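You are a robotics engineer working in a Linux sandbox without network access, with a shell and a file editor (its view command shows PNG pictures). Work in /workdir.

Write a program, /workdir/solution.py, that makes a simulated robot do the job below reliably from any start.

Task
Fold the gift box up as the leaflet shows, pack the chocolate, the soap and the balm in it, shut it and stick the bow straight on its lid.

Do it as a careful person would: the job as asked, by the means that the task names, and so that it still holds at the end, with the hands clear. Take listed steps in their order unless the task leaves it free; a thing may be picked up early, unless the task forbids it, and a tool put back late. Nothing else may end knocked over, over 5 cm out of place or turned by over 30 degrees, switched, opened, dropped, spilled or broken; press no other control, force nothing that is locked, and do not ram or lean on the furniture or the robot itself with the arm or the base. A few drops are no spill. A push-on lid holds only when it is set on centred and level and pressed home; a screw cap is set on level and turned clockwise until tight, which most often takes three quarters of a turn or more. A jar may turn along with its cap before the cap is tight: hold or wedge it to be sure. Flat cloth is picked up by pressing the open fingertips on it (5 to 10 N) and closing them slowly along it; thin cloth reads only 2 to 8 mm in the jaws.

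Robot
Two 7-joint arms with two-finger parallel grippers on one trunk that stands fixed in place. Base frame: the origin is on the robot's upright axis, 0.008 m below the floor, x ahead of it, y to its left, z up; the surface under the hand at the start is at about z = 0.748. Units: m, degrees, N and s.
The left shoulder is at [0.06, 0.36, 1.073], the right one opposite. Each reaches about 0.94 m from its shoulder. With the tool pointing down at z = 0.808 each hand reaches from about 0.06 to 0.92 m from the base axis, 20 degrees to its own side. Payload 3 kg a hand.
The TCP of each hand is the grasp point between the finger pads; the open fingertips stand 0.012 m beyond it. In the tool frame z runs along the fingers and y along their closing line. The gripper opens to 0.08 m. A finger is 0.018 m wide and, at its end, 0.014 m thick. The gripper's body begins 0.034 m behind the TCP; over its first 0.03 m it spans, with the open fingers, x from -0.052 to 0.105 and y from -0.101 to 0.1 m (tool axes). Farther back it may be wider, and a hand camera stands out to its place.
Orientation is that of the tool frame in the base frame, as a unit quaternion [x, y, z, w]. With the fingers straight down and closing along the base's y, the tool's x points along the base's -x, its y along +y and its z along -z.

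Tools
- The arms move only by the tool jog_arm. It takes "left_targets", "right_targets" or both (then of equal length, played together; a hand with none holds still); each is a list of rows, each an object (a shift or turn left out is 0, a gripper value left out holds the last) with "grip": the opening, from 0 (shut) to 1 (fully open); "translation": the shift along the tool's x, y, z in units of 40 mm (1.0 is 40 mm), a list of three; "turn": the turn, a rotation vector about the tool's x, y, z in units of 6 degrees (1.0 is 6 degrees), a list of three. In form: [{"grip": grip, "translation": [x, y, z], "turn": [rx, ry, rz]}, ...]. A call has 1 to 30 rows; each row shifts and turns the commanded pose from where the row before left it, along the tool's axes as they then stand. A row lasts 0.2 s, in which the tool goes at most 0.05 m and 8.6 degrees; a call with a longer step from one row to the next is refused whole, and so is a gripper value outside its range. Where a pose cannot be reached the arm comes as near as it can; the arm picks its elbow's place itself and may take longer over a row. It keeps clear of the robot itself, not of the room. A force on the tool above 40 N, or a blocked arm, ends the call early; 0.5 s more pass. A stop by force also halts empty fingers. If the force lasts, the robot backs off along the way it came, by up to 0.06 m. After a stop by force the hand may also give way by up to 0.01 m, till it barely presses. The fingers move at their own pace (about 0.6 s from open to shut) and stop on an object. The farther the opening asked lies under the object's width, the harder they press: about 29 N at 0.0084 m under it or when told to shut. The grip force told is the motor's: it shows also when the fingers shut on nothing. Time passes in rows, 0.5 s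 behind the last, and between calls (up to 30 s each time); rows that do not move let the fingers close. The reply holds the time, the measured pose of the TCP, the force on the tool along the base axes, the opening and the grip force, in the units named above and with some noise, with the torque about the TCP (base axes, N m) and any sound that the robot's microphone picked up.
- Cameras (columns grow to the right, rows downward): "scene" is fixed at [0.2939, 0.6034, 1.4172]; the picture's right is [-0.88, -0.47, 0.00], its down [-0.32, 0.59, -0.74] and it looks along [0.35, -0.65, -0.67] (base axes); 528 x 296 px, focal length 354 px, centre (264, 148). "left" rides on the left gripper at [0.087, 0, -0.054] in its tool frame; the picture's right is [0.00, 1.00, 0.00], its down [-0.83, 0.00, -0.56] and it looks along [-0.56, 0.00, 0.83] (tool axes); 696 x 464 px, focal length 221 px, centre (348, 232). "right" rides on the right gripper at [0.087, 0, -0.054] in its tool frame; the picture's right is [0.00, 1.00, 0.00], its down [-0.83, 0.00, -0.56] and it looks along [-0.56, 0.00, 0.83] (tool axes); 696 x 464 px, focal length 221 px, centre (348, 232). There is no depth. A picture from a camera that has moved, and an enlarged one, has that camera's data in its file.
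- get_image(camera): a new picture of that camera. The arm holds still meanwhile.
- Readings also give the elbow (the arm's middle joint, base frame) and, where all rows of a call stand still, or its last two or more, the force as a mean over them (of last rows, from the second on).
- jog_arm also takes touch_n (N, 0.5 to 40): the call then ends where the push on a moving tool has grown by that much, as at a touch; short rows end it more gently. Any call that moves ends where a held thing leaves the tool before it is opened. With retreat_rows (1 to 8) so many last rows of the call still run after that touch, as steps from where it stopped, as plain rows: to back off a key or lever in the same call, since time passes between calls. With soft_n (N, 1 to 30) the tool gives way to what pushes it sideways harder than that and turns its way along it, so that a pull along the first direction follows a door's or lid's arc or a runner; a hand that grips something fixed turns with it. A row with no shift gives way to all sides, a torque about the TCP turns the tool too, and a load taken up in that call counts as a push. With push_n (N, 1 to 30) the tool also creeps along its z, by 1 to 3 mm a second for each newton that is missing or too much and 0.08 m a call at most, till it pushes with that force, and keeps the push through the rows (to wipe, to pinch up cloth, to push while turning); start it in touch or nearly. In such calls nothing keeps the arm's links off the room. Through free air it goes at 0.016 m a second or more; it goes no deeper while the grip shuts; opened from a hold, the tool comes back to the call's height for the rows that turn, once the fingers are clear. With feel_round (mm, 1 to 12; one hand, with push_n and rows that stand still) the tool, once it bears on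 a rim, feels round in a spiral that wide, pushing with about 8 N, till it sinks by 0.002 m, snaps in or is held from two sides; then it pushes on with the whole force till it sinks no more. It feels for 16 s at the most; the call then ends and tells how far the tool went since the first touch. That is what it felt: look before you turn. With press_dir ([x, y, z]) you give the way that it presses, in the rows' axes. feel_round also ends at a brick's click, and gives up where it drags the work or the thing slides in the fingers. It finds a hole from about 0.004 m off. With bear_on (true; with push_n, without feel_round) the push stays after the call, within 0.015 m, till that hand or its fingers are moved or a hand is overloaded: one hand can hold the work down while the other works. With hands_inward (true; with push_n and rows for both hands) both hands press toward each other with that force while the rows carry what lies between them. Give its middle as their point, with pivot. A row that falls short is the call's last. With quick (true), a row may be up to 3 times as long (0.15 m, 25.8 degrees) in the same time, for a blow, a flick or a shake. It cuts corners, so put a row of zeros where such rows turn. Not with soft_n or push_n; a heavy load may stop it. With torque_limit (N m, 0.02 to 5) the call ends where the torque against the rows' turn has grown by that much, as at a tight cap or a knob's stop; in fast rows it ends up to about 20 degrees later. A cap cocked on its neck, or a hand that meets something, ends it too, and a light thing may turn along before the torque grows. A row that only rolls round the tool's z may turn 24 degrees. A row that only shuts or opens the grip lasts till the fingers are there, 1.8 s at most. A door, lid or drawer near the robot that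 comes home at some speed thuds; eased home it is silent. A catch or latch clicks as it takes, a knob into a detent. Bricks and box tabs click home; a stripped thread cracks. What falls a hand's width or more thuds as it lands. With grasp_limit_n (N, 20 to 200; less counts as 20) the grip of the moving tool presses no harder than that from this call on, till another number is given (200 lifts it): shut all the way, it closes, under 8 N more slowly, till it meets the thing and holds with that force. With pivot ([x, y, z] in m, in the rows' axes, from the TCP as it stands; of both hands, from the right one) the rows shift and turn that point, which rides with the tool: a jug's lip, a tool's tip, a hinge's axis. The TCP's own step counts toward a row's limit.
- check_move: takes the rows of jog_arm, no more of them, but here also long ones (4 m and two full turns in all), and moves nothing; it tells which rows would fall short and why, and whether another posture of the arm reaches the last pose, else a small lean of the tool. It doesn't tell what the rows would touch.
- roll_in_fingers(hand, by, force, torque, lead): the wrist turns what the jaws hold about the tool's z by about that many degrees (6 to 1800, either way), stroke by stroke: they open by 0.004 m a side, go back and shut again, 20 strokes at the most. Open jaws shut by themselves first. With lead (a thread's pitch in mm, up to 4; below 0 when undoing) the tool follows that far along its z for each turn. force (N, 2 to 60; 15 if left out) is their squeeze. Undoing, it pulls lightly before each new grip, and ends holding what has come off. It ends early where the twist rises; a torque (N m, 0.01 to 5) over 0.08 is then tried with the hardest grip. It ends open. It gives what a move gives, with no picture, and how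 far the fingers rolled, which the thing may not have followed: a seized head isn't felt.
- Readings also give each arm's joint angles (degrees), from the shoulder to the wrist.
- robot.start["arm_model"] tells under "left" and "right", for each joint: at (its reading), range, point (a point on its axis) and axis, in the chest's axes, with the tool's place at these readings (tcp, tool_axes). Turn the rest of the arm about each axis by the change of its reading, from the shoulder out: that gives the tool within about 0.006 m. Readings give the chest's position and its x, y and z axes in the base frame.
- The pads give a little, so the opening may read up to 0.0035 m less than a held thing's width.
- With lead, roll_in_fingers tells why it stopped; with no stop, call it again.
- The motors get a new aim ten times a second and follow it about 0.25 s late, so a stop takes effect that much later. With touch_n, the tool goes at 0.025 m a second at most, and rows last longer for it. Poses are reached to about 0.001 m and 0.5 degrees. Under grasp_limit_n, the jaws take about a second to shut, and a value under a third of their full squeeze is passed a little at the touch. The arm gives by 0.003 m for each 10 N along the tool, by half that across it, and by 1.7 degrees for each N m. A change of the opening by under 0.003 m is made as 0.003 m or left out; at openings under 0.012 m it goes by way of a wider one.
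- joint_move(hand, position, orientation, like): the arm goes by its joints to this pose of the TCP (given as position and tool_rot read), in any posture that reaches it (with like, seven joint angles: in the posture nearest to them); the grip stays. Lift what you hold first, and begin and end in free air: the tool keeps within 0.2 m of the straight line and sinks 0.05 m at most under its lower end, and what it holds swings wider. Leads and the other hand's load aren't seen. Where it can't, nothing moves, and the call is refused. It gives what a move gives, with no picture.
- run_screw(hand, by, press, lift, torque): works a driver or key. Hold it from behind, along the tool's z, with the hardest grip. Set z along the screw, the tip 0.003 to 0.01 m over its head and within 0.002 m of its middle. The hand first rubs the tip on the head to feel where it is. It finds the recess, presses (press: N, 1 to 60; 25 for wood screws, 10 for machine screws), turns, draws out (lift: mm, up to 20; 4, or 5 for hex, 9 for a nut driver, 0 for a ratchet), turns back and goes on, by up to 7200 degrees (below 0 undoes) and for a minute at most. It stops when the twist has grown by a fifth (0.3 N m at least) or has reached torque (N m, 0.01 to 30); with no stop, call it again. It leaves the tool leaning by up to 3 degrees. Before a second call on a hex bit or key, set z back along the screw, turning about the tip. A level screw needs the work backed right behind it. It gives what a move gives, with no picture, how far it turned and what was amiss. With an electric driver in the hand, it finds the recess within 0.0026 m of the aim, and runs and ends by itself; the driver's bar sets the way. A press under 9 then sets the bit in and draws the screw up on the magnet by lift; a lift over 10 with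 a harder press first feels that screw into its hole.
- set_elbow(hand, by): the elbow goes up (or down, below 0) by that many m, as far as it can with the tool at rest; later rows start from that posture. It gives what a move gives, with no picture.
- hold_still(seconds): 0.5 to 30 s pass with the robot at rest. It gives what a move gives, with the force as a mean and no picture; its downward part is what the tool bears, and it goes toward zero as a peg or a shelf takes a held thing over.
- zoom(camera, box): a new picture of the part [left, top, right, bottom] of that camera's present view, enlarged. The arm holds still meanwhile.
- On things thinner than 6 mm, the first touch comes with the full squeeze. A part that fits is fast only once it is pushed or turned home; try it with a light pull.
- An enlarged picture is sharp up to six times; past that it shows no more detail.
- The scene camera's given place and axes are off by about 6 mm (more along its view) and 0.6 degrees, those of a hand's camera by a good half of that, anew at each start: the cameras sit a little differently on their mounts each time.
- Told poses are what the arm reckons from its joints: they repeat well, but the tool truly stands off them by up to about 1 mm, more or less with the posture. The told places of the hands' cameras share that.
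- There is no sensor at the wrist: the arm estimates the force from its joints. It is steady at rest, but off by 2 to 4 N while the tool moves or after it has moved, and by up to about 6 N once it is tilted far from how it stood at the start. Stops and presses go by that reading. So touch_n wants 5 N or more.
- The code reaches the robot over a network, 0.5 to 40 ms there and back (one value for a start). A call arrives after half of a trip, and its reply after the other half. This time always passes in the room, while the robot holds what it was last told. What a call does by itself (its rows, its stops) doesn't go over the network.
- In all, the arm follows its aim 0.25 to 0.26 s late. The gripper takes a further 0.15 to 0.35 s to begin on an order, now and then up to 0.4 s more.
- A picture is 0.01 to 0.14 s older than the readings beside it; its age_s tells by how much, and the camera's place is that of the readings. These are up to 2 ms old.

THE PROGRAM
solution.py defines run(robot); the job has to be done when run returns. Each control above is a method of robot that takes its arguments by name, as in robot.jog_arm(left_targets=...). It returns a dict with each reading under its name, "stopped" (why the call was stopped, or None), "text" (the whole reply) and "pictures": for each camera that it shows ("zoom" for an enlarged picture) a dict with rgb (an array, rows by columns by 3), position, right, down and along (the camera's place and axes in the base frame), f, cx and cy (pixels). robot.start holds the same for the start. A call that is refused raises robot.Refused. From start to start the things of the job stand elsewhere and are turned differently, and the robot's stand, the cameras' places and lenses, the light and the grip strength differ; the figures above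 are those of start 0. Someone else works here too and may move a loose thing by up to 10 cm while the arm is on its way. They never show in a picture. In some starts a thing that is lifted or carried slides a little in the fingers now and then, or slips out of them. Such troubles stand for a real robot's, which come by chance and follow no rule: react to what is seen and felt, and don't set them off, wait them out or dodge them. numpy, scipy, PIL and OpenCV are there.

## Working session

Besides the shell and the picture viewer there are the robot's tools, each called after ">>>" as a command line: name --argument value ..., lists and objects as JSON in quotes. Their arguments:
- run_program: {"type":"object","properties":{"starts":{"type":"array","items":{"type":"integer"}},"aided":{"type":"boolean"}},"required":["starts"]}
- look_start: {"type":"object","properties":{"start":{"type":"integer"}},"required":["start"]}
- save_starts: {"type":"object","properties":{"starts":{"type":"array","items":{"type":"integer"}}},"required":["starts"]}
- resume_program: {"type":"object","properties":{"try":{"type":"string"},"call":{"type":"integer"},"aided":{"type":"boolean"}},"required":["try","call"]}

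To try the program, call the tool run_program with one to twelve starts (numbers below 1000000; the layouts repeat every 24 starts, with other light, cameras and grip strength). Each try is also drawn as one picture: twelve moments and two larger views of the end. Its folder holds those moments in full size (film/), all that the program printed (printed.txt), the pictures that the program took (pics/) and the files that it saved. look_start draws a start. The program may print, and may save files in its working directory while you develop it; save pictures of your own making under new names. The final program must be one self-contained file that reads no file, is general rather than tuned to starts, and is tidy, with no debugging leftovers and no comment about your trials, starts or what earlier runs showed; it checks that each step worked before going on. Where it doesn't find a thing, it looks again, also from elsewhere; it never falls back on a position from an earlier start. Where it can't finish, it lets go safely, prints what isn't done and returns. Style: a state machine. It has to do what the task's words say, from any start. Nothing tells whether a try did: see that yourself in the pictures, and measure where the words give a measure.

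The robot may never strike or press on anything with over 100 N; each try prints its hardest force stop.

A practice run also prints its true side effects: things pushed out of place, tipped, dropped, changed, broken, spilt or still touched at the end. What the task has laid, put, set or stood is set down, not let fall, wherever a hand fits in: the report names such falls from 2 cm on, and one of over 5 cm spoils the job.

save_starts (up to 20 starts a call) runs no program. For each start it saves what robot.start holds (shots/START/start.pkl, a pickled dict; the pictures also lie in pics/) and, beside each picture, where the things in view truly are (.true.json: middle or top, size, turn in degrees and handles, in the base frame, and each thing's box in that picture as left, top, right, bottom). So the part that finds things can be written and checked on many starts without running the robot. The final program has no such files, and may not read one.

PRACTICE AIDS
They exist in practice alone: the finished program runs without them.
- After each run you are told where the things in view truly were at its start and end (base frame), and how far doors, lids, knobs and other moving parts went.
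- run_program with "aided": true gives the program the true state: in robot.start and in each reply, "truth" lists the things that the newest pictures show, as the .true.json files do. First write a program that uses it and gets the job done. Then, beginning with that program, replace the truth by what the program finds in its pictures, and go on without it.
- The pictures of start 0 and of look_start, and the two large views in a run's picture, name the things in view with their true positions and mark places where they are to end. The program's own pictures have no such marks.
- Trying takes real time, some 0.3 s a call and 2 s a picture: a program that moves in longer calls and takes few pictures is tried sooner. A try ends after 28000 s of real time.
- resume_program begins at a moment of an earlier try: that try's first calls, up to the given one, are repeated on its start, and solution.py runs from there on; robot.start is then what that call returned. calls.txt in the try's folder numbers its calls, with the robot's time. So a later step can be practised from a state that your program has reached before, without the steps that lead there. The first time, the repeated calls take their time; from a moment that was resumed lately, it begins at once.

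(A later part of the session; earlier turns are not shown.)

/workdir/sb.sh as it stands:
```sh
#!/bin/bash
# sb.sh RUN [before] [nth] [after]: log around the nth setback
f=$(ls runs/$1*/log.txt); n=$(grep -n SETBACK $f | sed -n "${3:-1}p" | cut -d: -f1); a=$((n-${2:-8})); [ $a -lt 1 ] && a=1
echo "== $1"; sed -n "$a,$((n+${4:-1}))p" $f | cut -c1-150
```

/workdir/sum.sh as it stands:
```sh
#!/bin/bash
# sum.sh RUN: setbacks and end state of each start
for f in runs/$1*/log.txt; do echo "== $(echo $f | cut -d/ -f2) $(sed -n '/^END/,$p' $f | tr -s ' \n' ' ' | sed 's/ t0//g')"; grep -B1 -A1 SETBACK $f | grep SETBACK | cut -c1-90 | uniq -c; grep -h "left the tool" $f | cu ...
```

>>> run_program --starts '[55,57,58,59,60,61,62,63,64,65]' --aided true

```text
start 55: the program ran to its end; ended at 551 s after 334 calls; force stops 0; side effects: none; picture: runs/065_start55/film.png
truly, at the start (base frame, m): gift box middle [0.611, 0.29, 0.734], turned -119.0 degrees; chocolate middle [0.579, -0.146, 0.749], turned -94.0 degrees; gift box inside top [0.615, 0.288, 0.735], turned -119.0 degrees; soap middle [0.57, -0.059, 0.75], turned -94.0 degrees; balm middle [0.665, -0.065, 0.75], turned -94.0 degrees; bow middle [0.735, -0.143, 0.753], turned -94.0 degrees; gift box right front ear middle [0.485, 0.237, 0.734], turned to -0.0 degrees (shut 90.0, open 0.0); gift box front wall middle [0.537, 0.332, 0.734], turned to 0.0 degrees (shut 90.0, open 0.0); gift board middle [0.652, -0.107, 0.737], turned -94.0 degrees; gift box right outer wall middle [0.554, 0.189, 0.734], turned to -0.0 degrees (shut 90.0, open 0.0); gift box right wall top middle [0.538, 0.161, 0.734], turned to 0.0 degrees (shut 90.0, open 0.0); gift box right inner wall middle [0.523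, 0.133, 0.734], turned to 0.0 degrees (shut 90.0, open 0.0); gift box left front ear middle [0.591, 0.425, 0.734], turned to -0.0 degrees (shut 90.0, open 0.0); gift box right back ear middle [0.631, 0.154, 0.734], turned to 0.0 degrees (shut 90.0, open 0.0); gift box back wall middle [0.686, 0.247, 0.734], turned to -0.0 degrees (shut 90.0, open 0.0); gift box left outer wall middle [0.668, 0.391, 0.734], turned to -0.0 degrees (shut 90.0, open 0.0)
truly, at the end (base frame, m): bow middle [0.559, 0.154, 0.805], turned -83.0 degrees; gift board middle [0.652, -0.108, 0.737], turned -94.0 degrees; gift box left wall top middle [0.546, 0.256, 0.794], turned to 88.4 degrees (shut 90.0, open 0.0); gift box right wall top middle [0.565, 0.09, 0.794], turned to 89.8 degrees (shut 90.0, open 0.0); gift box right outer wall middle [0.565, 0.088, 0.765], turned to 89.6 degrees (shut 90.0, open 0.0); gift box left outer wall middle [0.546, 0.259, 0.765], turned to 89.6 degrees (shut 90.0, open 0.0); gift box left lid wing middle [0.546, 0.251, 0.77], turned to 88.1 degrees (shut 90.0, open 0.0); gift box right lid wing middle [0.564, 0.095, 0.77], turned to 88.2 degrees (shut 90.0, open 0.0); gift box left inner wall middle [0.546, 0.254, 0.765], turned to 91.7 degrees (shut 90.0, open 0.0); gift box right inner wall middle [0.565, 0.092, 0.765], turned to 90.3 degrees (shut 90.0, open 0.0); gift box lid middle [0.556, 0.173, 0.792], turned to 91.5 degrees (shut 90.0, open 0.0); gift box front wall middle [0.5, 0.167, 0.764], turned to 89.4 degrees (shut 90.0, open 0.0); gift box tuck flap middle [0.502, 0.167, 0.763], turned to 88.0 degrees (shut 90.0, open 0.0)
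truly, parts that move: gift box right front ear turns from 90 (shut) to 0 (open) degrees: -0 at the start, -0 to 137.4 on the way, 89.5 at the end; gift box front wall turns from 90 (shut) to 0 (open) degrees: 0 at the start, -4.6 to 90.1 on the way, 89.4 at the end; gift box right outer wall turns from 90 (shut) to 0 (open) degrees: -0 at the start, -2.6 to 90.4 on the way, 89.6 at the end; gift box right wall top turns from 90 (shut) to 0 (open) degrees: 0 at the start, 0 to 97.1 on the way, 89.8 at the end; gift box right inner wall turns from 90 (shut) to 0 (open) degrees: 0 at the start, 0 to 107 on the way, 90.3 at the end; gift box left front ear turns from 90 (shut) to 0 (open) degrees: -0 at the start, -0 to 135.8 on the way, 89.5 at the end; gift box right back ear turns from 90 (shut) to 0 (open) degrees: 0 at the start, -5.3 to 141.3 on the way, 89.5 at the end; gift box back wall turns from 90 (shut) to 0 (open) degrees: -0 at the start, -0.7 to 142 on the way, 90.7 at the end

start 57: the program ran to its end; ended at 541 s after 355 calls; force stops 1, the hardest at 46 N; side effects: none; picture: runs/065_start57/film.png
truly, at the start (base frame, m): gift box middle [0.591, 0.204, 0.744], turned -109.0 degrees; chocolate middle [0.548, -0.192, 0.759], turned -92.0 degrees; gift box inside top [0.594, 0.203, 0.745], turned -109.0 degrees; soap middle [0.536, -0.105, 0.76], turned -92.0 degrees; balm middle [0.631, -0.109, 0.759], turned -92.0 degrees; bow middle [0.703, -0.185, 0.762], turned -92.0 degrees; gift box front wall middle [0.51, 0.232, 0.744], turned to 0.0 degrees (shut 90.0, open 0.0); gift box left front ear middle [0.545, 0.334, 0.744], turned to -0.0 degrees (shut 90.0, open 0.0); gift box left outer wall middle [0.628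, 0.314, 0.744], turned to -0.0 degrees (shut 90.0, open 0.0); gift board middle [0.619, -0.152, 0.747], turned -92.0 degrees; gift box left wall top middle [0.638, 0.345, 0.744], turned to 0.0 degrees (shut 90.0, open 0.0); gift box left inner wall middle [0.648, 0.375, 0.744], turned to 0.0 degrees (shut 90.0, open 0.0); gift box back wall middle [0.672, 0.177, 0.744], turned to -0.0 degrees (shut 90.0, open 0.0); gift box left back ear middle [0.705, 0.28, 0.744], turned to 0.0 degrees (shut 90.0, open 0.0); gift box right front ear middle [0.476, 0.129, 0.744], turned to -0.0 degrees (shut 90.0, open 0.0); gift box right outer wall middle [0.554, 0.094, 0.744], turned to -0.0 degrees (shut 90.0, open 0.0)
truly, at the end (base frame, m): gift box middle [0.569, 0.194, 0.744], turned -87.0 degrees; chocolate middle [0.573, 0.224, 0.753], turned -88.0 degrees; bow middle [0.708, -0.203, 0.762], turned -89.0 degrees; gift board middle [0.623, -0.174, 0.747], turned -89.0 degrees; gift box left lid wing middle [0.629, 0.279, 0.864], turned to 78.9 degrees (shut 90.0, open 0.0); gift box right lid wing middle [0.657, 0.098, 0.853], turned to 0.1 degrees (shut 90.0, open 0.0); gift box left wall top middle [0.565, 0.278, 0.804], turned to 89.9 degrees (shut 90.0, open 0.0); gift box right wall top middle [0.573, 0.111, 0.804], turned to 87.2 degrees (shut 90.0, open 0.0); gift box left outer wall middle [0.565, 0.28, 0.774], turned to 89.6 degrees (shut 90.0, open 0.0); gift box left inner wall middle [0.565, 0.275, 0.774], turned to 90.3 degrees (shut 90.0, open 0.0); gift box right outer wall middle [0.573, 0.108, 0.774], turned to 89.6 degrees (shut 90.0, open 0.0); gift box right inner wall middle [0.573, 0.113, 0.774], turned to 92.6 degrees (shut 90.0, open 0.0); gift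 box left back ear middle [0.596, 0.279, 0.772], turned to 89.5 degrees (shut 90.0, open 0.0); gift box tuck flap middle [0.665, 0.199, 0.922], turned to 60.1 degrees (shut 90.0, open 0.0); gift box lid middle [0.652, 0.198, 0.852], turned to -29.3 degrees (shut 90.0, open 0.0); gift box front wall middle [0.513, 0.192, 0.773], turned to 90.0 degrees (shut 90.0, open 0.0)
truly, parts that move: gift box front wall turns from 90 (shut) to 0 (open) degrees: 0 at the start, -4 to 90.8 on the way, 90 at the end; gift box left front ear turns from 90 (shut) to 0 (open) degrees: -0 at the start, -0 to 137.9 on the way, 89.5 at the end; gift box left outer wall turns from 90 (shut) to 0 (open) degrees: -0 at the start, -0 to 90.4 on the way, 89.6 at the end; gift box left wall top turns from 90 (shut) to 0 (open) degrees: 0 at the start, 0 to 100.8 on the way, 89.9 at the end; gift box left inner wall turns from 90 (shut) to 0 (open) degrees: 0 at the start, 0 to 102.3 on the way, 90.3 at the end; gift box back wall turns from 90 (shut) to 0 (open) degrees: -0 at the start, -0.6 to 139.1 on the way, 89.9 at the end; gift box left back ear turns from 90 (shut) to 0 (open) degrees: 0 at the start, -1.3 to 145.4 on the way, 89.5 at the end; gift box right front ear turns from 90 (shut) to 0 (open) degrees: -0 at the start, -0 to 137.6 on the way, 89.5 at the end
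lock_side: stopped in row 8 (right hand): the force on the tool passed its limit at 46 N
pack_gift: the chocolate is not in the hand
fold_wings: the left hand does not hold the card
fold_wings: the left hand does not hold the card
fold_wings: the left hand does not hold the card
fold_wings: the left hand does not hold the card
Not done: shut the lid, stick the bow on

start 58: the program ran to its end; ended at 508 s after 302 calls; force stops 0; side effects: none; picture: runs/065_start58/film.png
truly, at the start (base frame, m): gift box middle [0.603, 0.24, 0.751], turned -92.0 degrees; chocolate middle [0.561, -0.175, 0.766], turned -83.0 degrees; gift box inside top [0.607, 0.24, 0.752], turned -92.0 degrees; soap middle [0.536, -0.091, 0.767], turned -83.0 degrees; balm middle [0.63, -0.079, 0.766], turned -83.0 degrees; bow middle [0.714, -0.142, 0.769], turned -83.0 degrees; gift box front wall middle [0.517, 0.243, 0.751], turned to 0.0 degrees (shut 90.0, open 0.0); gift box left front ear middle [0.522, 0.351, 0.751], turned to -0.0 degrees (shut 90.0, open 0.0); gift box left outer wall middle [0.607, 0.356, 0.751], turned to -0.0 degrees (shut 90.0, open 0.0); gift box right front ear middle [0.514, 0.135, 0.751], turned to -0.0 degrees (shut 90.0, open 0.0); gift box left wall top middle [0.608, 0.389, 0.751], turned to 0.0 degrees (shut 90.0, open 0.0); gift board middle [0.626, -0.123, 0.754], turned -83.0 degrees; gift box left inner wall middle [0.609, 0.42, 0.751], turned to 0.0 degrees (shut 90.0, open 0.0); gift box right outer wall middle [0.598, 0.124, 0.751], turned to -0.0 degrees (shut 90.0, open 0.0); gift box back wall middle [0.689, 0.237, 0.751], turned to -0.0 degrees (shut 90.0, open 0.0); gift box left back ear middle [0.691, 0.345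, 0.751], turned to 0.0 degrees (shut 90.0, open 0.0)
truly, at the end (base frame, m): bow middle [0.568, 0.125, 0.821], turned -86.0 degrees; gift board middle [0.625, -0.124, 0.754], turned -83.0 degrees; gift box left wall top middle [0.557, 0.226, 0.811], turned to 94.2 degrees (shut 90.0, open 0.0); gift box right wall top middle [0.569, 0.059, 0.811], turned to 91.5 degrees (shut 90.0, open 0.0); gift box left outer wall middle [0.557, 0.229, 0.781], turned to 89.6 degrees (shut 90.0, open 0.0); gift box left lid wing middle [0.558, 0.221, 0.786], turned to 88.2 degrees (shut 90.0, open 0.0); gift box left inner wall middle [0.558, 0.224, 0.781], turned to 85.9 degrees (shut 90.0, open 0.0); gift box right outer wall middle [0.569, 0.057, 0.781], turned to 89.6 degrees (shut 90.0, open 0.0); gift box right lid wing middle [0.568, 0.065, 0.786], turned to 88.4 degrees (shut 90.0, open 0.0); gift box right inner wall middle [0.569, 0.062, 0.781], turned to 88.4 degrees (shut 90.0, open 0.0); gift box lid middle [0.564, 0.143, 0.809], turned to 91.5 degrees (shut 90.0, open 0.0); gift box front wall middle [0.507, 0.139, 0.781], turned to 89.4 degrees (shut 90.0, open 0.0); gift box tuck flap middle [0.509, 0.139, 0.78], turned to 88.0 degrees (shut 90.0, open 0.0); gift box back wall middle [0.619, 0.147, 0.781], turned to 90.7 degrees (shut 90.0, open 0.0)
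truly, parts that move: gift box front wall turns from 90 (shut) to 0 (open) degrees: 0 at the start, -4.2 to 90.1 on the way, 89.4 at the end; gift box left front ear turns from 90 (shut) to 0 (open) degrees: -0 at the start, -0 to 137.8 on the way, 89.5 at the end; gift box left outer wall turns from 90 (shut) to 0 (open) degrees: -0 at the start, -1.5 to 90.4 on the way, 89.6 at the end; gift box right front ear turns from 90 (shut) to 0 (open) degrees: -0 at the start, -0 to 138 on the way, 89.5 at the end; gift box left wall top turns from 90 (shut) to 0 (open) degrees: 0 at the start, 0 to 103.7 on the way, 94.2 at the end; gift box left inner wall turns from 90 (shut) to 0 (open) degrees: 0 at the start, 0 to 102.9 on the way, 85.9 at the end; gift box right outer wall turns from 90 (shut) to 0 (open) degrees: -0 at the start, -2.9 to 90.4 on the way, 89.6 at the end; gift box back wall turns from 90 (shut) to 0 (open) degrees: -0 at the start, -0.8 to 141.7 on the way, 90.7 at the end

start 59: the program ran to its end; ended at 520 s after 310 calls; force stops 1, the hardest at 40 N; side effects: none; picture: runs/065_start59/film.png
truly, at the start (base frame, m): gift box middle [0.606, 0.251, 0.741], turned -84.0 degrees; chocolate middle [0.599, -0.227, 0.756], turned -81.0 degrees; gift box inside top [0.61, 0.251, 0.742], turned -84.0 degrees; soap middle [0.57, -0.144, 0.757], turned -81.0 degrees; balm middle [0.664, -0.129, 0.756], turned -81.0 degrees; bow middle [0.75, -0.189, 0.759], turned -81.0 degrees; gift box front wall middle [0.521, 0.242, 0.741], turned to 0.0 degrees (shut 90.0, open 0.0); gift box left front ear middle [0.511, 0.35, 0.741], turned to -0.0 degrees (shut 90.0, open 0.0); gift box right front ear middle [0.533, 0.135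, 0.741], turned to -0.0 degrees (shut 90.0, open 0.0); gift box left outer wall middle [0.594, 0.366, 0.741], turned to -0.0 degrees (shut 90.0, open 0.0); gift box right outer wall middle [0.618, 0.136, 0.741], turned to -0.0 degrees (shut 90.0, open 0.0); gift box left wall top middle [0.591, 0.399, 0.741], turned to 0.0 degrees (shut 90.0, open 0.0); gift box right wall top middle [0.621, 0.104, 0.741], turned to 0.0 degrees (shut 90.0, open 0.0); gift box back wall middle [0.692, 0.26, 0.741], turned to -0.0 degrees (shut 90.0, open 0.0); gift box left inner wall middle [0.587, 0.43, 0.741], turned to 0.0 degrees (shut 90.0, open 0.0); gift box right inner wall middle [0.625, 0.072, 0.741], turned to 0.0 degrees (shut 90.0, open 0.0)
truly, at the end (base frame, m): bow middle [0.56, 0.069, 0.811], turned -82.0 degrees; gift board middle [0.661, -0.173, 0.744], turned -81.0 degrees; gift box right wall top middle [0.569, 0.006, 0.801], turned to 90.3 degrees (shut 90.0, open 0.0); gift box left wall top middle [0.547, 0.172, 0.801], turned to 90.9 degrees (shut 90.0, open 0.0); gift box right outer wall middle [0.569, 0.004, 0.771], turned to 89.6 degrees (shut 90.0, open 0.0); gift box left outer wall middle [0.546, 0.174, 0.771], turned to 89.6 degrees (shut 90.0, open 0.0); gift box right lid wing middle [0.568, 0.012, 0.776], turned to 88.4 degrees (shut 90.0, open 0.0); gift box left lid wing middle [0.547, 0.167, 0.776], turned to 88.1 degrees (shut 90.0, open 0.0); gift box right inner wall middle [0.568, 0.009, 0.771], turned to 89.7 degrees (shut 90.0, open 0.0); gift box left inner wall middle [0.547, 0.17, 0.771], turned to 89.2 degrees (shut 90.0, open 0.0); gift box lid middle [0.558, 0.089, 0.799], turned to 91.4 degrees (shut 90.0, open 0.0); gift box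 front wall middle [0.502, 0.082, 0.771], turned to 89.4 degrees (shut 90.0, open 0.0); gift box tuck flap middle [0.504, 0.082, 0.77], turned to 88.2 degrees (shut 90.0, open 0.0); gift box back wall middle [0.613, 0.096, 0.771], turned to 90.8 degrees (shut 90.0, open 0.0)
truly, parts that move: gift box front wall turns from 90 (shut) to 0 (open) degrees: 0 at the start, -4.5 to 90.2 on the way, 89.4 at the end; gift box left front ear turns from 90 (shut) to 0 (open) degrees: -0 at the start, -0 to 137.4 on the way, 89.5 at the end; gift box right front ear turns from 90 (shut) to 0 (open) degrees: -0 at the start, -0 to 137.7 on the way, 89.5 at the end; gift box left outer wall turns from 90 (shut) to 0 (open) degrees: -0 at the start, -0 to 90.4 on the way, 89.6 at the end; gift box right outer wall turns from 90 (shut) to 0 (open) degrees: -0 at the start, -1.5 to 90.4 on the way, 89.6 at the end; gift box left wall top turns from 90 (shut) to 0 (open) degrees: 0 at the start, 0 to 103.9 on the way, 90.9 at the end; gift box right wall top turns from 90 (shut) to 0 (open) degrees: 0 at the start, 0 to 101.5 on the way, 90.3 at the end; gift box back wall turns from 90 (shut) to 0 (open) degrees: -0 at the start, -0.8 to 141.4 on the way, 90.8 at the end

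start 60: the program ran to its end; ended at 540 s after 317 calls; force stops 0; side effects: none; picture: runs/065_start60/film.png
truly, at the start (base frame, m): gift box middle [0.595, 0.128, 0.734], turned -102.0 degrees; chocolate middle [0.609, -0.24, 0.749], turned -87.0 degrees; gift box inside top [0.599, 0.127, 0.735], turned -102.0 degrees; soap middle [0.589, -0.155, 0.75], turned -87.0 degrees; balm middle [0.684, -0.15, 0.749], turned -87.0 degrees; bow middle [0.763, -0.218, 0.752], turned -87.0 degrees; gift box left outer wall middle [0.619, 0.242, 0.734], turned to -0.0 degrees (shut 90.0, open 0.0); gift box left back ear middle [0.7, 0.217, 0.734], turned to 0.0 degrees (shut 90.0, open 0.0); gift box left wall top middle [0.625, 0.273, 0.734], turned to 0.0 degrees (shut 90.0, open 0.0); gift box back wall middle [0.679, 0.11, 0.734], turned to -0.0 degrees (shut 90.0, open 0.0); gift box left inner wall middle [0.632, 0.304, 0.734], turned to 0.0 degrees (shut 90.0, open 0.0); gift box left front ear middle [0.534, 0.251, 0.734], turned to -0.0 degrees (shut 90.0, open 0.0); gift box front wall middle [0.511, 0.146, 0.734], turned to 0.0 degrees (shut 90.0, open 0.0); gift box left lid wing middle [0.784, 0.19, 0.734], turned to 0.0 degrees (shut 90.0, open 0.0); gift box lid middle [0.762, 0.093, 0.734], turned to -0.0 degrees (shut 90.0, open 0.0); gift box right outer wall middle [0.571, 0.015, 0.734], turned to -0.0 degrees (shut 90.0, open 0.0)
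truly, at the end (base frame, m): bow middle [0.564, 0.049, 0.804], turned -88.0 degrees; gift box left wall top middle [0.559, 0.151, 0.794], turned to 91.8 degrees (shut 90.0, open 0.0); gift box right wall top middle [0.564, -0.016, 0.794], turned to 87.0 degrees (shut 90.0, open 0.0); gift board middle [0.676, -0.193, 0.737], turned -87.0 degrees; gift box left outer wall middle [0.559, 0.153, 0.764], turned to 89.6 degrees (shut 90.0, open 0.0); gift box right outer wall middle [0.564, -0.019, 0.764], turned to 89.6 degrees (shut 90.0, open 0.0); gift box left lid wing middle [0.559, 0.145, 0.769], turned to 88.1 degrees (shut 90.0, open 0.0); gift box left inner wall middle [0.559, 0.149, 0.764], turned to 88.4 degrees (shut 90.0, open 0.0); gift box right lid wing middle [0.563, -0.011, 0.769], turned to 89.0 degrees (shut 90.0, open 0.0); gift box right inner wall middle [0.563, -0.014, 0.765], turned to 92.3 degrees (shut 90.0, open 0.0); gift box lid middle [0.562, 0.067, 0.792], turned to 91.4 degrees (shut 90.0, open 0.0); gift box front wall middle [0.505, 0.066, 0.763], turned to 89.4 degrees (shut 90.0, open 0.0); gift box tuck flap middle [0.507, 0.066, 0.763], turned to 88.2 degrees (shut 90.0, open 0.0)
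truly, parts that move: gift box left outer wall turns from 90 (shut) to 0 (open) degrees: -0 at the start, -0.9 to 90.4 on the way, 89.6 at the end; gift box left back ear turns from 90 (shut) to 0 (open) degrees: 0 at the start, -1.2 to 145.4 on the way, 89.5 at the end; gift box left wall top turns from 90 (shut) to 0 (open) degrees: 0 at the start, -0.1 to 103.6 on the way, 91.8 at the end; gift box back wall turns from 90 (shut) to 0 (open) degrees: -0 at the start, -0.6 to 140.7 on the way, 90.8 at the end; gift box left inner wall turns from 90 (shut) to 0 (open) degrees: 0 at the start, 0 to 103.5 on the way, 88.4 at the end; gift box left front ear turns from 90 (shut) to 0 (open) degrees: -0 at the start, -0 to 137.3 on the way, 89.5 at the end; gift box front wall turns from 90 (shut) to 0 (open) degrees: 0 at the start, -4 to 90.2 on the way, 89.4 at the end; gift box left lid wing turns from 90 (shut) to 0 (open) degrees: 0 at the start, -4.3 to 107.3 on the way, 88.1 at the end

start 61: the program ran to its end; ended at 533 s after 311 calls; force stops 1, the hardest at 43 N; side effects: none; picture: runs/065_start61/film.png
truly, at the start (base frame, m): gift box middle [0.629, 0.231, 0.75], turned -62.0 degrees; chocolate middle [0.596, -0.168, 0.765], turned -96.0 degrees; gift box inside top [0.633, 0.232, 0.751], turned -62.0 degrees; soap middle [0.591, -0.081, 0.766], turned -96.0 degrees; balm middle [0.685, -0.091, 0.766], turned -96.0 degrees; bow middle [0.752, -0.172, 0.769], turned -96.0 degrees; gift box left front ear middle [0.504, 0.286, 0.75], turned to 0.0 degrees (shut 90.0, open 0.0); gift box left outer wall middle [0.575, 0.333, 0.75], turned to 0.0 degrees (shut 90.0, open 0.0); gift box front wall middle [0.554, 0.19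, 0.75], turned to 0.0 degrees (shut 90.0, open 0.0); gift box left wall top middle [0.559, 0.361, 0.75], turned to -0.0 degrees (shut 90.0, open 0.0); gift board middle [0.671, -0.133, 0.753], turned -96.0 degrees; gift box left inner wall middle [0.544, 0.389, 0.75], turned to 0.0 degrees (shut 90.0, open 0.0); gift box left back ear middle [0.653, 0.366, 0.75], turned to 0.0 degrees (shut 90.0, open 0.0); gift box back wall middle [0.705, 0.271, 0.75], turned to -0.0 degrees (shut 90.0, open 0.0); gift box right front ear middle [0.606, 0.095, 0.75], turned to -0.0 degrees (shut 90.0, open 0.0); gift box right outer wall middle [0.684, 0.128, 0.75], turned to 0.0 degrees (shut 90.0, open 0.0)
truly, at the end (base frame, m): bow middle [0.563, 0.152, 0.821], turned -89.0 degrees; gift box left wall top middle [0.558, 0.255, 0.81], turned to 88.3 degrees (shut 90.0, open 0.0); gift box right wall top middle [0.561, 0.087, 0.81], turned to 90.5 degrees (shut 90.0, open 0.0); gift board middle [0.67, -0.133, 0.753], turned -96.0 degrees; gift box left outer wall middle [0.558, 0.257, 0.78], turned to 89.6 degrees (shut 90.0, open 0.0); gift box left lid wing middle [0.558, 0.249, 0.786], turned to 88.1 degrees (shut 90.0, open 0.0); gift box right outer wall middle [0.561, 0.085, 0.78], turned to 89.6 degrees (shut 90.0, open 0.0); gift box left inner wall middle [0.558, 0.253, 0.781], turned to 91.9 degrees (shut 90.0, open 0.0); gift box right lid wing middle [0.561, 0.093, 0.786], turned to 89.0 degrees (shut 90.0, open 0.0); gift box right inner wall middle [0.561, 0.09, 0.781], turned to 88.8 degrees (shut 90.0, open 0.0); gift box lid middle [0.56, 0.171, 0.808], turned to 91.5 degrees (shut 90.0, open 0.0); gift box front wall middle [0.503, 0.17, 0.78], turned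 to 89.4 degrees (shut 90.0, open 0.0); gift box tuck flap middle [0.506, 0.17, 0.779], turned to 88.0 degrees (shut 90.0, open 0.0); gift box back wall middle [0.615, 0.172, 0.78], turned to 90.7 degrees (shut 90.0, open 0.0)
truly, parts that move: gift box left front ear turns from 90 (shut) to 0 (open) degrees: 0 at the start, -0.3 to 137.5 on the way, 89.5 at the end; gift box left outer wall turns from 90 (shut) to 0 (open) degrees: 0 at the start, -1.6 to 90.4 on the way, 89.6 at the end; gift box front wall turns from 90 (shut) to 0 (open) degrees: 0 at the start, -4.2 to 90 on the way, 89.4 at the end; gift box left wall top turns from 90 (shut) to 0 (open) degrees: -0 at the start, -0 to 104 on the way, 88.3 at the end; gift box left inner wall turns from 90 (shut) to 0 (open) degrees: 0 at the start, 0 to 103.7 on the way, 91.9 at the end; gift box left back ear turns from 90 (shut) to 0 (open) degrees: 0 at the start, -1.1 to 143 on the way, 89.5 at the end; gift box back wall turns from 90 (shut) to 0 (open) degrees: -0 at the start, -0.7 to 141.6 on the way, 90.7 at the end; gift box right front ear turns from 90 (shut) to 0 (open) degrees: -0 at the start, -0 to 137.6 on the way, 89.5 at the end

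start 62: the program ran to its end; ended at 542 s after 317 calls; force stops 0; side effects: none; picture: runs/065_start62/film.png
truly, at the start (base frame, m): gift box middle [0.595, 0.267, 0.742], turned -103.0 degrees; chocolate middle [0.571, -0.162, 0.757], turned -89.0 degrees; gift box inside top [0.599, 0.266, 0.743], turned -103.0 degrees; soap middle [0.554, -0.077, 0.758], turned -88.0 degrees; balm middle [0.649, -0.074, 0.757], turned -89.0 degrees; bow middle [0.726, -0.145, 0.76], turned -89.0 degrees; gift box front wall middle [0.512, 0.286, 0.742], turned to 0.0 degrees (shut 90.0, open 0.0); gift box right front ear middle [0.489, 0.18, 0.742], turned to -0.0 degrees (shut 90.0, open 0.0); gift board middle [0.64, -0.118, 0.745], turned -89.0 degrees; gift box right outer wall middle [0.57, 0.154, 0.742], turned to -0.0 degrees (shut 90.0, open 0.0); gift box left front ear middle [0.536, 0.391, 0.742], turned to -0.0 degrees (shut 90.0, open 0.0); gift box right wall top middle [0.563, 0.122, 0.742], turned to 0.0 degrees (shut 90.0, open 0.0); gift box right inner wall middle [0.556, 0.091, 0.742], turned to 0.0 degrees (shut 90.0, open 0.0); gift box left outer wall middle [0.62, 0.38, 0.742], turned to -0.0 degrees (shut 90.0, open 0.0); gift box back wall middle [0.679, 0.248, 0.742], turned to -0.0 degrees (shut 90.0, open 0.0); gift box right back ear middle [0.654, 0.143, 0.742], turned to 0.0 degrees (shut 90.0, open 0.0)
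truly, at the end (base frame, m): bow middle [0.562, 0.102, 0.812], turned -82.0 degrees; gift board middle [0.64, -0.117, 0.745], turned -88.0 degrees; gift box right wall top middle [0.573, 0.039, 0.802], turned to 90.4 degrees (shut 90.0, open 0.0); gift box left wall top middle [0.551, 0.205, 0.802], turned to 90.5 degrees (shut 90.0, open 0.0); gift box right outer wall middle [0.573, 0.036, 0.772], turned to 89.6 degrees (shut 90.0, open 0.0); gift box left outer wall middle [0.551, 0.207, 0.772], turned to 89.6 degrees (shut 90.0, open 0.0); gift box right lid wing middle [0.572, 0.044, 0.777], turned to 88.7 degrees (shut 90.0, open 0.0); gift box left lid wing middle [0.551, 0.199, 0.777], turned to 88.4 degrees (shut 90.0, open 0.0); gift box right inner wall middle [0.573, 0.041, 0.772], turned to 89.2 degrees (shut 90.0, open 0.0); gift box left inner wall middle [0.551, 0.202, 0.772], turned to 89.4 degrees (shut 90.0, open 0.0); gift box lid middle [0.562, 0.122, 0.8], turned to 91.4 degrees (shut 90.0, open 0.0); gift box front wall middle [0.506, 0.114, 0.771], turned to 89.4 degrees (shut 90.0, open 0.0); gift box tuck flap middle [0.508, 0.114, 0.771], turned to 88.2 degrees (shut 90.0, open 0.0); gift box back wall middle [0.617, 0.129, 0.772], turned to 90.8 degrees (shut 90.0, open 0.0)
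truly, parts that move: gift box front wall turns from 90 (shut) to 0 (open) degrees: 0 at the start, -4.6 to 90.1 on the way, 89.4 at the end; gift box right front ear turns from 90 (shut) to 0 (open) degrees: -0 at the start, -0 to 137.8 on the way, 89.5 at the end; gift box right outer wall turns from 90 (shut) to 0 (open) degrees: -0 at the start, -1.9 to 90.4 on the way, 89.6 at the end; gift box left front ear turns from 90 (shut) to 0 (open) degrees: -0 at the start, -0 to 137.6 on the way, 89.5 at the end; gift box right wall top turns from 90 (shut) to 0 (open) degrees: 0 at the start, 0 to 95.2 on the way, 90.4 at the end; gift box right inner wall turns from 90 (shut) to 0 (open) degrees: 0 at the start, 0 to 106.6 on the way, 89.2 at the end; gift box left outer wall turns from 90 (shut) to 0 (open) degrees: -0 at the start, -0.3 to 90.4 on the way, 89.6 at the end; gift box back wall turns from 90 (shut) to 0 (open) degrees: -0 at the start, -0.8 to 141.4 on the way, 90.8 at the end

start 63: the program ran to its end; ended at 418 s after 274 calls; force stops 1, the hardest at 46 N; side effects: none; picture: runs/065_start63/film.png
truly, at the start (base frame, m): gift box middle [0.627, 0.254, 0.737], turned -68.0 degrees; chocolate middle [0.611, -0.157, 0.752], turned -93.0 degrees; gift box inside top [0.631, 0.256, 0.738], turned -68.0 degrees; soap middle [0.601, -0.071, 0.753], turned -93.0 degrees; balm middle [0.696, -0.076, 0.753], turned -93.0 degrees; bow middle [0.767, -0.153, 0.756], turned -93.0 degrees; gift box left front ear middle [0.508, 0.322, 0.737], turned to -0.0 degrees (shut 90.0, open 0.0); gift board middle [0.683, -0.118, 0.74], turned -93.0 degrees; gift box front wall middle [0.548, 0.222, 0.737], turned to 0.0 degrees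 (shut 90.0, open 0.0); gift box left outer wall middle [0.583, 0.362, 0.737], turned to -0.0 degrees (shut 90.0, open 0.0); gift box left wall top middle [0.571, 0.391, 0.737], turned to 0.0 degrees (shut 90.0, open 0.0); gift box left inner wall middle [0.559, 0.421, 0.737], turned to 0.0 degrees (shut 90.0, open 0.0); gift box left back ear middle [0.664, 0.386, 0.737], turned to 0.0 degrees (shut 90.0, open 0.0); gift box right front ear middle [0.59, 0.122, 0.737], turned to -0.0 degrees (shut 90.0, open 0.0); gift box back wall middle [0.707, 0.287, 0.737], turned to -0.0 degrees (shut 90.0, open 0.0); gift box right outer wall middle [0.671, 0.147, 0.737], turned to -0.0 degrees (shut 90.0, open 0.0)
truly, at the end (base frame, m): gift box middle [0.622, 0.229, 0.737], turned -92.0 degrees; chocolate middle [0.611, -0.157, 0.752], turned -93.0 degrees; gift box inside top [0.626, 0.229, 0.738], turned -92.0 degrees; soap middle [0.601, 0.01, 0.745], turned -65.0 degrees; balm middle [0.696, -0.076, 0.753], turned -93.0 degrees; bow middle [0.767, -0.153, 0.756], turned -93.0 degrees; gift box right wall top middle [0.617, 0.108, 0.786], turned to 74.0 degrees (shut 90.0, open 0.0); gift box right inner wall middle [0.618, 0.129, 0.81], turned to 7.5 degrees (shut 90.0, open 0.0); gift board middle [0.683, -0.118, 0.74], turned -93.0 degrees; gift box right lid wing middle [0.687, 0.14, 0.854], turned to 67.4 degrees (shut 90.0, open 0.0); gift box left inner wall middle [0.629, 0.409, 0.737], turned to -0.0 degrees (shut 90.0, open 0.0); gift box left lid wing middle [0.715, 0.325, 0.849], turned to 0.0 degrees (shut 90.0, open 0.0); gift box left front ear middle [0.553, 0.34, 0.76], turned to -0.0 degrees (shut 90.0, open 0.0); gift box left wall top middle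 [0.628, 0.377, 0.737], turned to -0.0 degrees (shut 90.0, open 0.0); gift box right front ear middle [0.564, 0.144, 0.775], turned to 80.0 degrees (shut 90.0, open 0.0); gift box right outer wall middle [0.617, 0.125, 0.761], turned to 51.8 degrees (shut 90.0, open 0.0)
truly, parts that move: gift box left front ear turns from 90 (shut) to 0 (open) degrees: -0 at the start, -0 to -0 on the way, -0 at the end; gift box front wall turns from 90 (shut) to 0 (open) degrees: 0 at the start, -3.9 to 90.1 on the way, 51.7 at the end; gift box left outer wall turns from 90 (shut) to 0 (open) degrees: -0 at the start, -1.5 to 0.7 on the way, 0 at the end; gift box left wall top turns from 90 (shut) to 0 (open) degrees: 0 at the start, 0 to 0 on the way, -0 at the end; gift box left inner wall turns from 90 (shut) to 0 (open) degrees: 0 at the start, 0 to 0 on the way, -0 at the end; gift box left back ear turns from 90 (shut) to 0 (open) degrees: 0 at the start, -1.1 to 0 on the way, -1.1 at the end; gift box right front ear turns from 90 (shut) to 0 (open) degrees: -0 at the start, -0 to 137.9 on the way, 80 at the end; gift box back wall turns from 90 (shut) to 0 (open) degrees: -0 at the start, -0.6 to 141.2 on the way, 70.7 at the end
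lock_side: the side wall's tabs did not click home
lock_side: the side wall's tabs did not click home
lock_side: the side wall's tabs did not click home
lock_side: stopped in row 1 (right hand): the force on the tool passed its limit at 46 N
Not done: fold the box, pack the chocolate, pack the soap, pack the balm, shut the lid, stick the bow on

start 64: the program ran to its end; ended at 561 s after 337 calls; force stops 3, the hardest at 40 N; side effects: none; picture: runs/065_start64/film.png
truly, at the start (base frame, m): gift box middle [0.619, 0.119, 0.748], turned -118.0 degrees; chocolate middle [0.594, -0.252, 0.763], turned -94.0 degrees; gift box inside top [0.622, 0.118, 0.749], turned -118.0 degrees; soap middle [0.584, -0.165, 0.764], turned -94.0 degrees; balm middle [0.679, -0.172, 0.763], turned -94.0 degrees; bow middle [0.749, -0.25, 0.766], turned -94.0 degrees; gift box front wall middle [0.543, 0.159, 0.748], turned to 0.0 degrees (shut 90.0, open 0.0); gift box left front ear middle [0.595, 0.254, 0.748], turned to -0.0 degrees (shut 90.0, open 0.0); gift box right front ear middle [0.494, 0.063, 0.748], turned to -0.0 degrees (shut 90.0, open 0.0); gift box left outer wall middle [0.673, 0.222, 0.748], turned to -0.0 degrees (shut 90.0, open 0.0); gift board middle [0.666, -0.214, 0.751], turned -94.0 degrees; gift box right outer wall middle [0.565, 0.017, 0.748], turned to -0.0 degrees (shut 90.0, open 0.0); gift box left wall top middle [0.688, 0.251, 0.748], turned to 0.0 degrees (shut 90.0, open 0.0); gift box right wall top middle [0.55, -0.012, 0.748], turned to 0.0 degrees (shut 90.0, open 0.0); gift box left inner wall middle [0.703, 0.279, 0.748], turned to 0.0 degrees (shut 90.0, open 0.0); gift box back wall middle [0.695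, 0.079, 0.748], turned to -0.0 degrees (shut 90.0, open 0.0)
truly, at the end (base frame, m): bow middle [0.567, 0.068, 0.818], turned -84.0 degrees; gift board middle [0.666, -0.214, 0.751], turned -94.0 degrees; gift box left wall top middle [0.558, 0.171, 0.808], turned to 92.4 degrees (shut 90.0, open 0.0); gift box right wall top middle [0.575, 0.004, 0.808], turned to 87.7 degrees (shut 90.0, open 0.0); gift box left outer wall middle [0.557, 0.173, 0.778], turned to 89.6 degrees (shut 90.0, open 0.0); gift box right outer wall middle [0.575, 0.002, 0.778], turned to 89.6 degrees (shut 90.0, open 0.0); gift box left lid wing middle [0.558, 0.165, 0.783], turned to 88.1 degrees (shut 90.0, open 0.0); gift box left inner wall middle [0.558, 0.168, 0.778], turned to 87.7 degrees (shut 90.0, open 0.0); gift box right lid wing middle [0.574, 0.01, 0.783], turned to 88.0 degrees (shut 90.0, open 0.0); gift box right inner wall middle [0.574, 0.007, 0.779], turned to 92.5 degrees (shut 90.0, open 0.0); gift box lid middle [0.566, 0.087, 0.806], turned to 91.4 degrees (shut 90.0, open 0.0); gift box front wall middle [0.51, 0.082, 0.777], turned to 89.3 degrees (shut 90.0, open 0.0); gift box tuck flap middle [0.512, 0.082, 0.777], turned to 88.2 degrees (shut 90.0, open 0.0); gift box back wall middle [0.621, 0.093, 0.778], turned to 90.8 degrees (shut 90.0, open 0.0)
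truly, parts that move: gift box front wall turns from 90 (shut) to 0 (open) degrees: 0 at the start, -4.1 to 90.5 on the way, 89.3 at the end; gift box left front ear turns from 90 (shut) to 0 (open) degrees: -0 at the start, -0 to 137.6 on the way, 89.5 at the end; gift box right front ear turns from 90 (shut) to 0 (open) degrees: -0 at the start, -0 to 136.1 on the way, 89.5 at the end; gift box left outer wall turns from 90 (shut) to 0 (open) degrees: -0 at the start, -1.3 to 90.4 on the way, 89.6 at the end; gift box right outer wall turns from 90 (shut) to 0 (open) degrees: -0 at the start, -1.4 to 90.4 on the way, 89.6 at the end; gift box left wall top turns from 90 (shut) to 0 (open) degrees: 0 at the start, 0 to 103.8 on the way, 92.4 at the end; gift box right wall top turns from 90 (shut) to 0 (open) degrees: 0 at the start, 0 to 102.4 on the way, 87.7 at the end; gift box left inner wall turns from 90 (shut) to 0 (open) degrees: 0 at the start, -0.9 to 103.4 on the way, 87.7 at the end

start 65: the program ran to its end; ended at 516 s after 305 calls; force stops 0; side effects: none; picture: runs/065_start65/film.png
truly, at the start (base frame, m): gift box middle [0.584, 0.095, 0.731], turned -75.0 degrees; chocolate middle [0.595, -0.252, 0.746], turned -85.0 degrees; gift box inside top [0.588, 0.096, 0.732], turned -75.0 degrees; soap middle [0.573, -0.167, 0.747], turned -85.0 degrees; balm middle [0.668, -0.159, 0.747], turned -85.0 degrees; bow middle [0.749, -0.226, 0.749], turned -85.0 degrees; gift board middle [0.662, -0.203, 0.734], turned -85.0 degrees; gift box left back ear middle [0.637, 0.221, 0.731], turned to 0.0 degrees (shut 90.0, open 0.0); gift box back wall middle [0.667, 0.117, 0.731], turned to -0.0 degrees (shut 90.0, open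 0.0); gift box left lid wing middle [0.725, 0.236, 0.731], turned to 0.0 degrees (shut 90.0, open 0.0); gift box right front ear middle [0.53, -0.031, 0.731], turned to -0.0 degrees (shut 90.0, open 0.0); gift box left outer wall middle [0.554, 0.207, 0.731], turned to -0.0 degrees (shut 90.0, open 0.0); gift box lid middle [0.749, 0.139, 0.731], turned to -0.0 degrees (shut 90.0, open 0.0); gift box left wall top middle [0.546, 0.238, 0.731], turned to 0.0 degrees (shut 90.0, open 0.0); gift box right inner wall middle [0.63, -0.079, 0.731], turned to 0.0 degrees (shut 90.0, open 0.0); gift box left inner wall middle [0.537, 0.269, 0.731], turned to 0.0 degrees (shut 90.0, open 0.0)
truly, at the end (base frame, m): bow middle [0.572, 0.027, 0.801], turned -83.0 degrees; gift board middle [0.662, -0.203, 0.734], turned -85.0 degrees; gift box left wall top middle [0.56, 0.131, 0.791], turned to 91.7 degrees (shut 90.0, open 0.0); gift box right wall top middle [0.581, -0.035, 0.791], turned to 89.0 degrees (shut 90.0, open 0.0); gift box left outer wall middle [0.56, 0.134, 0.761], turned to 89.6 degrees (shut 90.0, open 0.0); gift box right outer wall middle [0.581, -0.037, 0.761], turned to 89.6 degrees (shut 90.0, open 0.0); gift box left lid wing middle [0.56, 0.126, 0.767], turned to 88.7 degrees (shut 90.0, open 0.0); gift box left inner wall middle [0.56, 0.129, 0.762], turned to 87.9 degrees (shut 90.0, open 0.0); gift box right lid wing middle [0.58, -0.029, 0.767], turned to 89.0 degrees (shut 90.0, open 0.0); gift box right inner wall middle [0.58, -0.032, 0.762], turned to 90.4 degrees (shut 90.0, open 0.0); gift box lid middle [0.571, 0.048, 0.789], turned to 91.4 degrees (shut 90.0, open 0.0); gift box front wall middle [0.514, 0.041, 0.761], turned to 89.3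 degrees (shut 90.0, open 0.0); gift box tuck flap middle [0.516, 0.042, 0.76], turned to 88.1 degrees (shut 90.0, open 0.0); gift box back wall middle [0.625, 0.055, 0.761], turned to 90.7 degrees (shut 90.0, open 0.0)
truly, parts that move: gift box left back ear turns from 90 (shut) to 0 (open) degrees: 0 at the start, -1.2 to 141.7 on the way, 89.5 at the end; gift box back wall turns from 90 (shut) to 0 (open) degrees: -0 at the start, -0.6 to 141.4 on the way, 90.7 at the end; gift box left lid wing turns from 90 (shut) to 0 (open) degrees: 0 at the start, -3.5 to 111.5 on the way, 88.7 at the end; gift box right front ear turns from 90 (shut) to 0 (open) degrees: -0 at the start, -0 to 136.8 on the way, 89.5 at the end; gift box left outer wall turns from 90 (shut) to 0 (open) degrees: -0 at the start, -1.2 to 90.4 on the way, 89.6 at the end; gift box lid turns from 90 (shut) to 0 (open) degrees: -0 at the start, -53 to 91.5 on the way, 91.4 at the end; gift box left wall top turns from 90 (shut) to 0 (open) degrees: 0 at the start, 0 to 104 on the way, 91.7 at the end; gift box right inner wall turns from 90 (shut) to 0 (open) degrees: 0 at the start, 0 to 105.2 on the way, 90.4 at the end
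```

```bash
cd /workdir; ./sum.sh 065; ./sb.sh 065_start57 9 1 16; ./sb.sh 065_start57 8 3 8; ./sb.sh 065_start63 19 1 12
```

```text
== 065_start55 END 551.3 chocolate -34,9,9 y1 soap 26,-14,10 y2 balm 29,33,10 y-4 bow 19,3,71 y1 t2 
== 065_start57 
      1 SETBACK stopped in row 8 (right hand): the force on the tool passed its limit at 46 N
      1 SETBACK the chocolate is not in the hand
      4 SETBACK the left hand does not hold the card
   ! 357.0 stopped in row 9 (right hand): the held
== 065_start58 END 507.6 li=86 lt=94 chocolate -31,9,9 y-1 soap 21,-17,10 y-2 balm 27,34,9 y25 bow 18,5,70 y0 t2 
== 065_start59 END 520.0 chocolate -31,7,10 y0 soap 24,-17,11 y0 balm 27,32,10 y-30 bow 20,0,71 y0 t2 
== 065_start60 END 539.5 rt=87 chocolate -30,9,10 y1 soap 22,-17,11 y1 balm 27,32,10 y-47 bow 18,4,71 y1 t2 
== 065_start61 END 532.8 chocolate -31,8,9 y0 soap 22,-17,10 y-1 balm 27,33,10 y-8 bow 19,4,71 y0 t2 
   ! 175.3 stopped in row 1 (right hand): the held
== 065_start62 END 541.8 chocolate -34,5,10 y-0 soap 26,-21,11 y-1 balm 28,28,10 y-42 bow 20,-2,71 y1 t2 
== 065_start63 
      3 SETBACK the side wall's tabs did not click home
      1 SETBACK stopped in row 1 (right hand): the force on the tool passed its limit at 46 N
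== 065_start64 END 560.8 chocolate -33,5,9 y-1 soap 23,-21,10 y0 balm 27,28,9 y-4 bow 19,-1,70 y0 t2 
== 065_start65 END 516.2 chocolate -31,5,9 y-0 soap 21,-26,10 y-5 balm 25,22,10 y-50 bow 20,-2,70 y-0 t2 
== 065_start57
  be 246.0 b=90 lbe=142 lfe=80 lw=-3 | 1,2,0 y-1 L[76,51,41]F[1,0,0]w20.1
  ears 248.7  | 0,1,0 y0
raise_side 248.7
  scoop 252.3 li=9 lo=17 lt=10 | 1,4,0 y-2
  raised 258.9 lfe=90 li=1 lo=90 lt=1 lw=-1 | 0,2,0 y0
  fit#5 0.98 d[0,1 y0] err[0,-1,0 y-0] back=89/89 lid=98/99 o=47/90
right_back 258.9
lock_side 258.9
   ! 264.0 stopped in row 8 (right hand): the force on the tool passed its limit at 46 N (the reading
SETBACK stopped in row 8 (right hand): the force on the tool passed its limit at 46 N
  last 264.0 lo=64 | 32,2,6 y-2 t3 L[137,2,98]F[-6,2,1]w56.2 R[75,-55,45]F[-2,3,-2]w1.9
let_go 264.0
hold_front 273.9
  fit#7 0.92 d[39,11 y2] err[1,-1,0 y-0] front=90/90 back=91/91 lid=101/101 fe=85/87 be=86/88 o=45/65
  pinch 284.6 lbe=88 lfe=86 rw=-0 | -1,9,11 y0 t10 R[60,-56,47]F[0,3,-1]w1.9
right_back 285.7
lock_side 285.7
  105 292.6 lfe=89 li=10 lo=88 lt=93 | 2,2,0 y-1 L[73,-8,61]F[0,-1,1]w38.0
  shut 298.7 li=102 lo=90 lt=78 | 0,2,0 y0 L[82,-8,33]F[2,-2,6]w6.5
  seat 299.7  | 0,2,0 y0 L[82,-8,33]F[0,-4,18]w6.5
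  seat 301.8 li=98 lt=81 | 1,2,0 y0 L[82,-9,33]F[1,0,0]w8.7
   ! 303.0 heard: click, click
  seat 303.0 li=90 lt=90 | 1,2,0 y0 L[82,-7,27]F[2,-1,8]w6.5
  done 306.1 lid=-2 | 2,1,0 y0
fold_tuck 306.1
  fit#8 0.86 d[2,1 y0] err[0,0,0 y-0] lid=87/87 tuck=-1/0
== 065_start57
  down 454.1 lid=-34 | 0,1,0 y0 R[28,28,32]F[0,2,-2]w44.1
    balm 28,30,9 y0 t0
inspect_box 456.4
  fit#27 0.80 d[0,0 y0] err[0,-1,0 y-0] lid=59/60
  see#27 balm 0.99 err[1,-1 y0]
fold_wings 457.6
  fit#28 0.77 d[1,1 y-0] err[1,0,0 y-0] lid=60/60
  pinch 475.2 lid=-29 | -1,0,0 y0 L[116,94,125]F[1,0,0]w0.0 R[116,94,126]F[0,1,-1]w1.9
SETBACK the left hand does not hold the card
  last 475.2  | -1,0,0 y0 L[116,94,125]F[1,0,0]w0.0 R[116,94,126]F[0,1,-1]w1.9
let_go 475.2
fold_wings 485.2
  fit#30 0.76 d[0,1 y-0] err[1,0,0 y-0] lid=60/60
  pinch 493.6  | -1,0,0 y0 L[117,94,126]F[2,-1,0]w0.0 R[116,94,126]F[0,1,0]w1.9
SETBACK the left hand does not hold the card
  last 493.6  | -1,0,0 y0 L[117,94,126]F[2,-1,0]w0.0 R[116,94,126]F[0,1,0]w1.9
let_go 493.6
== 065_start63
  shut 184.6 ri=107 rt=73 | -1,4,0 y1 R[83,-7,30]F[2,3,2]w6.2
  seat 185.5  | -1,4,0 y1 R[83,-7,30]F[4,-3,12]w6.2
  seat 187.8 rt=70 | -1,3,0 y1 R[83,-8,31]F[-1,1,0]w8.9
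  seat 188.9 rt=74 | -1,3,0 y1 R[83,-7,29]F[3,-3,9]w6.2
  seat 190.1  | -2,3,0 y1 R[82,-7,29]F[8,-10,22]w6.2
  seat 192.0 ri=101 rt=70 | -1,3,0 y1 R[83,-7,29]F[-1,-1,0]w20.5
  shut 193.9 ri=106 rt=75 | -1,3,0 y1 R[83,-7,30]F[0,0,0]w6.5
  seat 194.8  | -1,3,0 y1 R[83,-7,30]F[2,-3,9]w6.5
  seat 196.4 ri=108 rt=70 | -1,3,0 y1 R[83,-7,30]F[-1,0,0]w8.9
  seat 197.6 ri=106 rt=75 | -2,3,0 y1 R[83,-7,29]F[3,-3,9]w6.2
  seat 198.9  | -2,3,0 y1 R[82,-7,28]F[8,-11,28]w6.5
  seat 201.1  | -2,3,0 y1 R[83,-7,28]F[-1,-1,0]w20.3
  shut 203.0  | -1,3,0 y1 R[83,-8,29]F[2,2,0]w6.2
  seat 203.9  | -1,3,0 y1 R[83,-8,29]F[5,-2,9]w6.2
  seat 205.5 ri=108 rt=70 | -1,3,0 y1 R[83,-8,29]F[1,2,0]w8.9
  seat 206.8 ri=105 rt=75 | -2,3,0 y1 R[82,-7,28]F[3,-4,11]w6.5
  seat 208.1  | -2,3,0 y1 R[82,-7,28]F[7,-10,29]w6.5
  seat 209.8  | -1,3,0 y1 R[83,-8,28]F[1,1,1]w20.5
  done 212.6 ri=101 rt=78 | -1,2,0 y1
SETBACK the side wall's tabs did not click home
  last 212.6  | -1,2,0 y1 L[60,-56,46]F[0,1,9]w1.9 R[200,-30,170]F[1,1,0]w40.5
let_go 212.6
hold_front 222.7
  fit#6 0.92 d[0,6 y-1] err[0,-1,0 y0] front=84/83 back=84/83 lid=90/91 fe=81/90 be=81/90 o=88/90 t=98/78 i=87/102
  pinch 234.9 f=83 | 0,2,0 y-0 L[60,-61,47]F[0,2,1]w1.9
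right_back 236.0
  back 241.9 b=91 f=90 | 0,1,0 y-0
lock_side 241.9
  105 248.3 b=83 ri=103 rt=76 rw=94 | -2,2,0 y1 R[73,-8,61]F[0,0,1]w38.1
  shut 254.3 rw=116 | -1,2,0 y1 R[83,-8,31]F[1,-1,2]w6.5
  seat 255.2  | -1,2,0 y1 R[82,-9,31]F[4,-5,12]w6.5
  seat 256.8  | -1,2,0 y1 R[82,-9,31]F[-1,-1,0]w8.6
```

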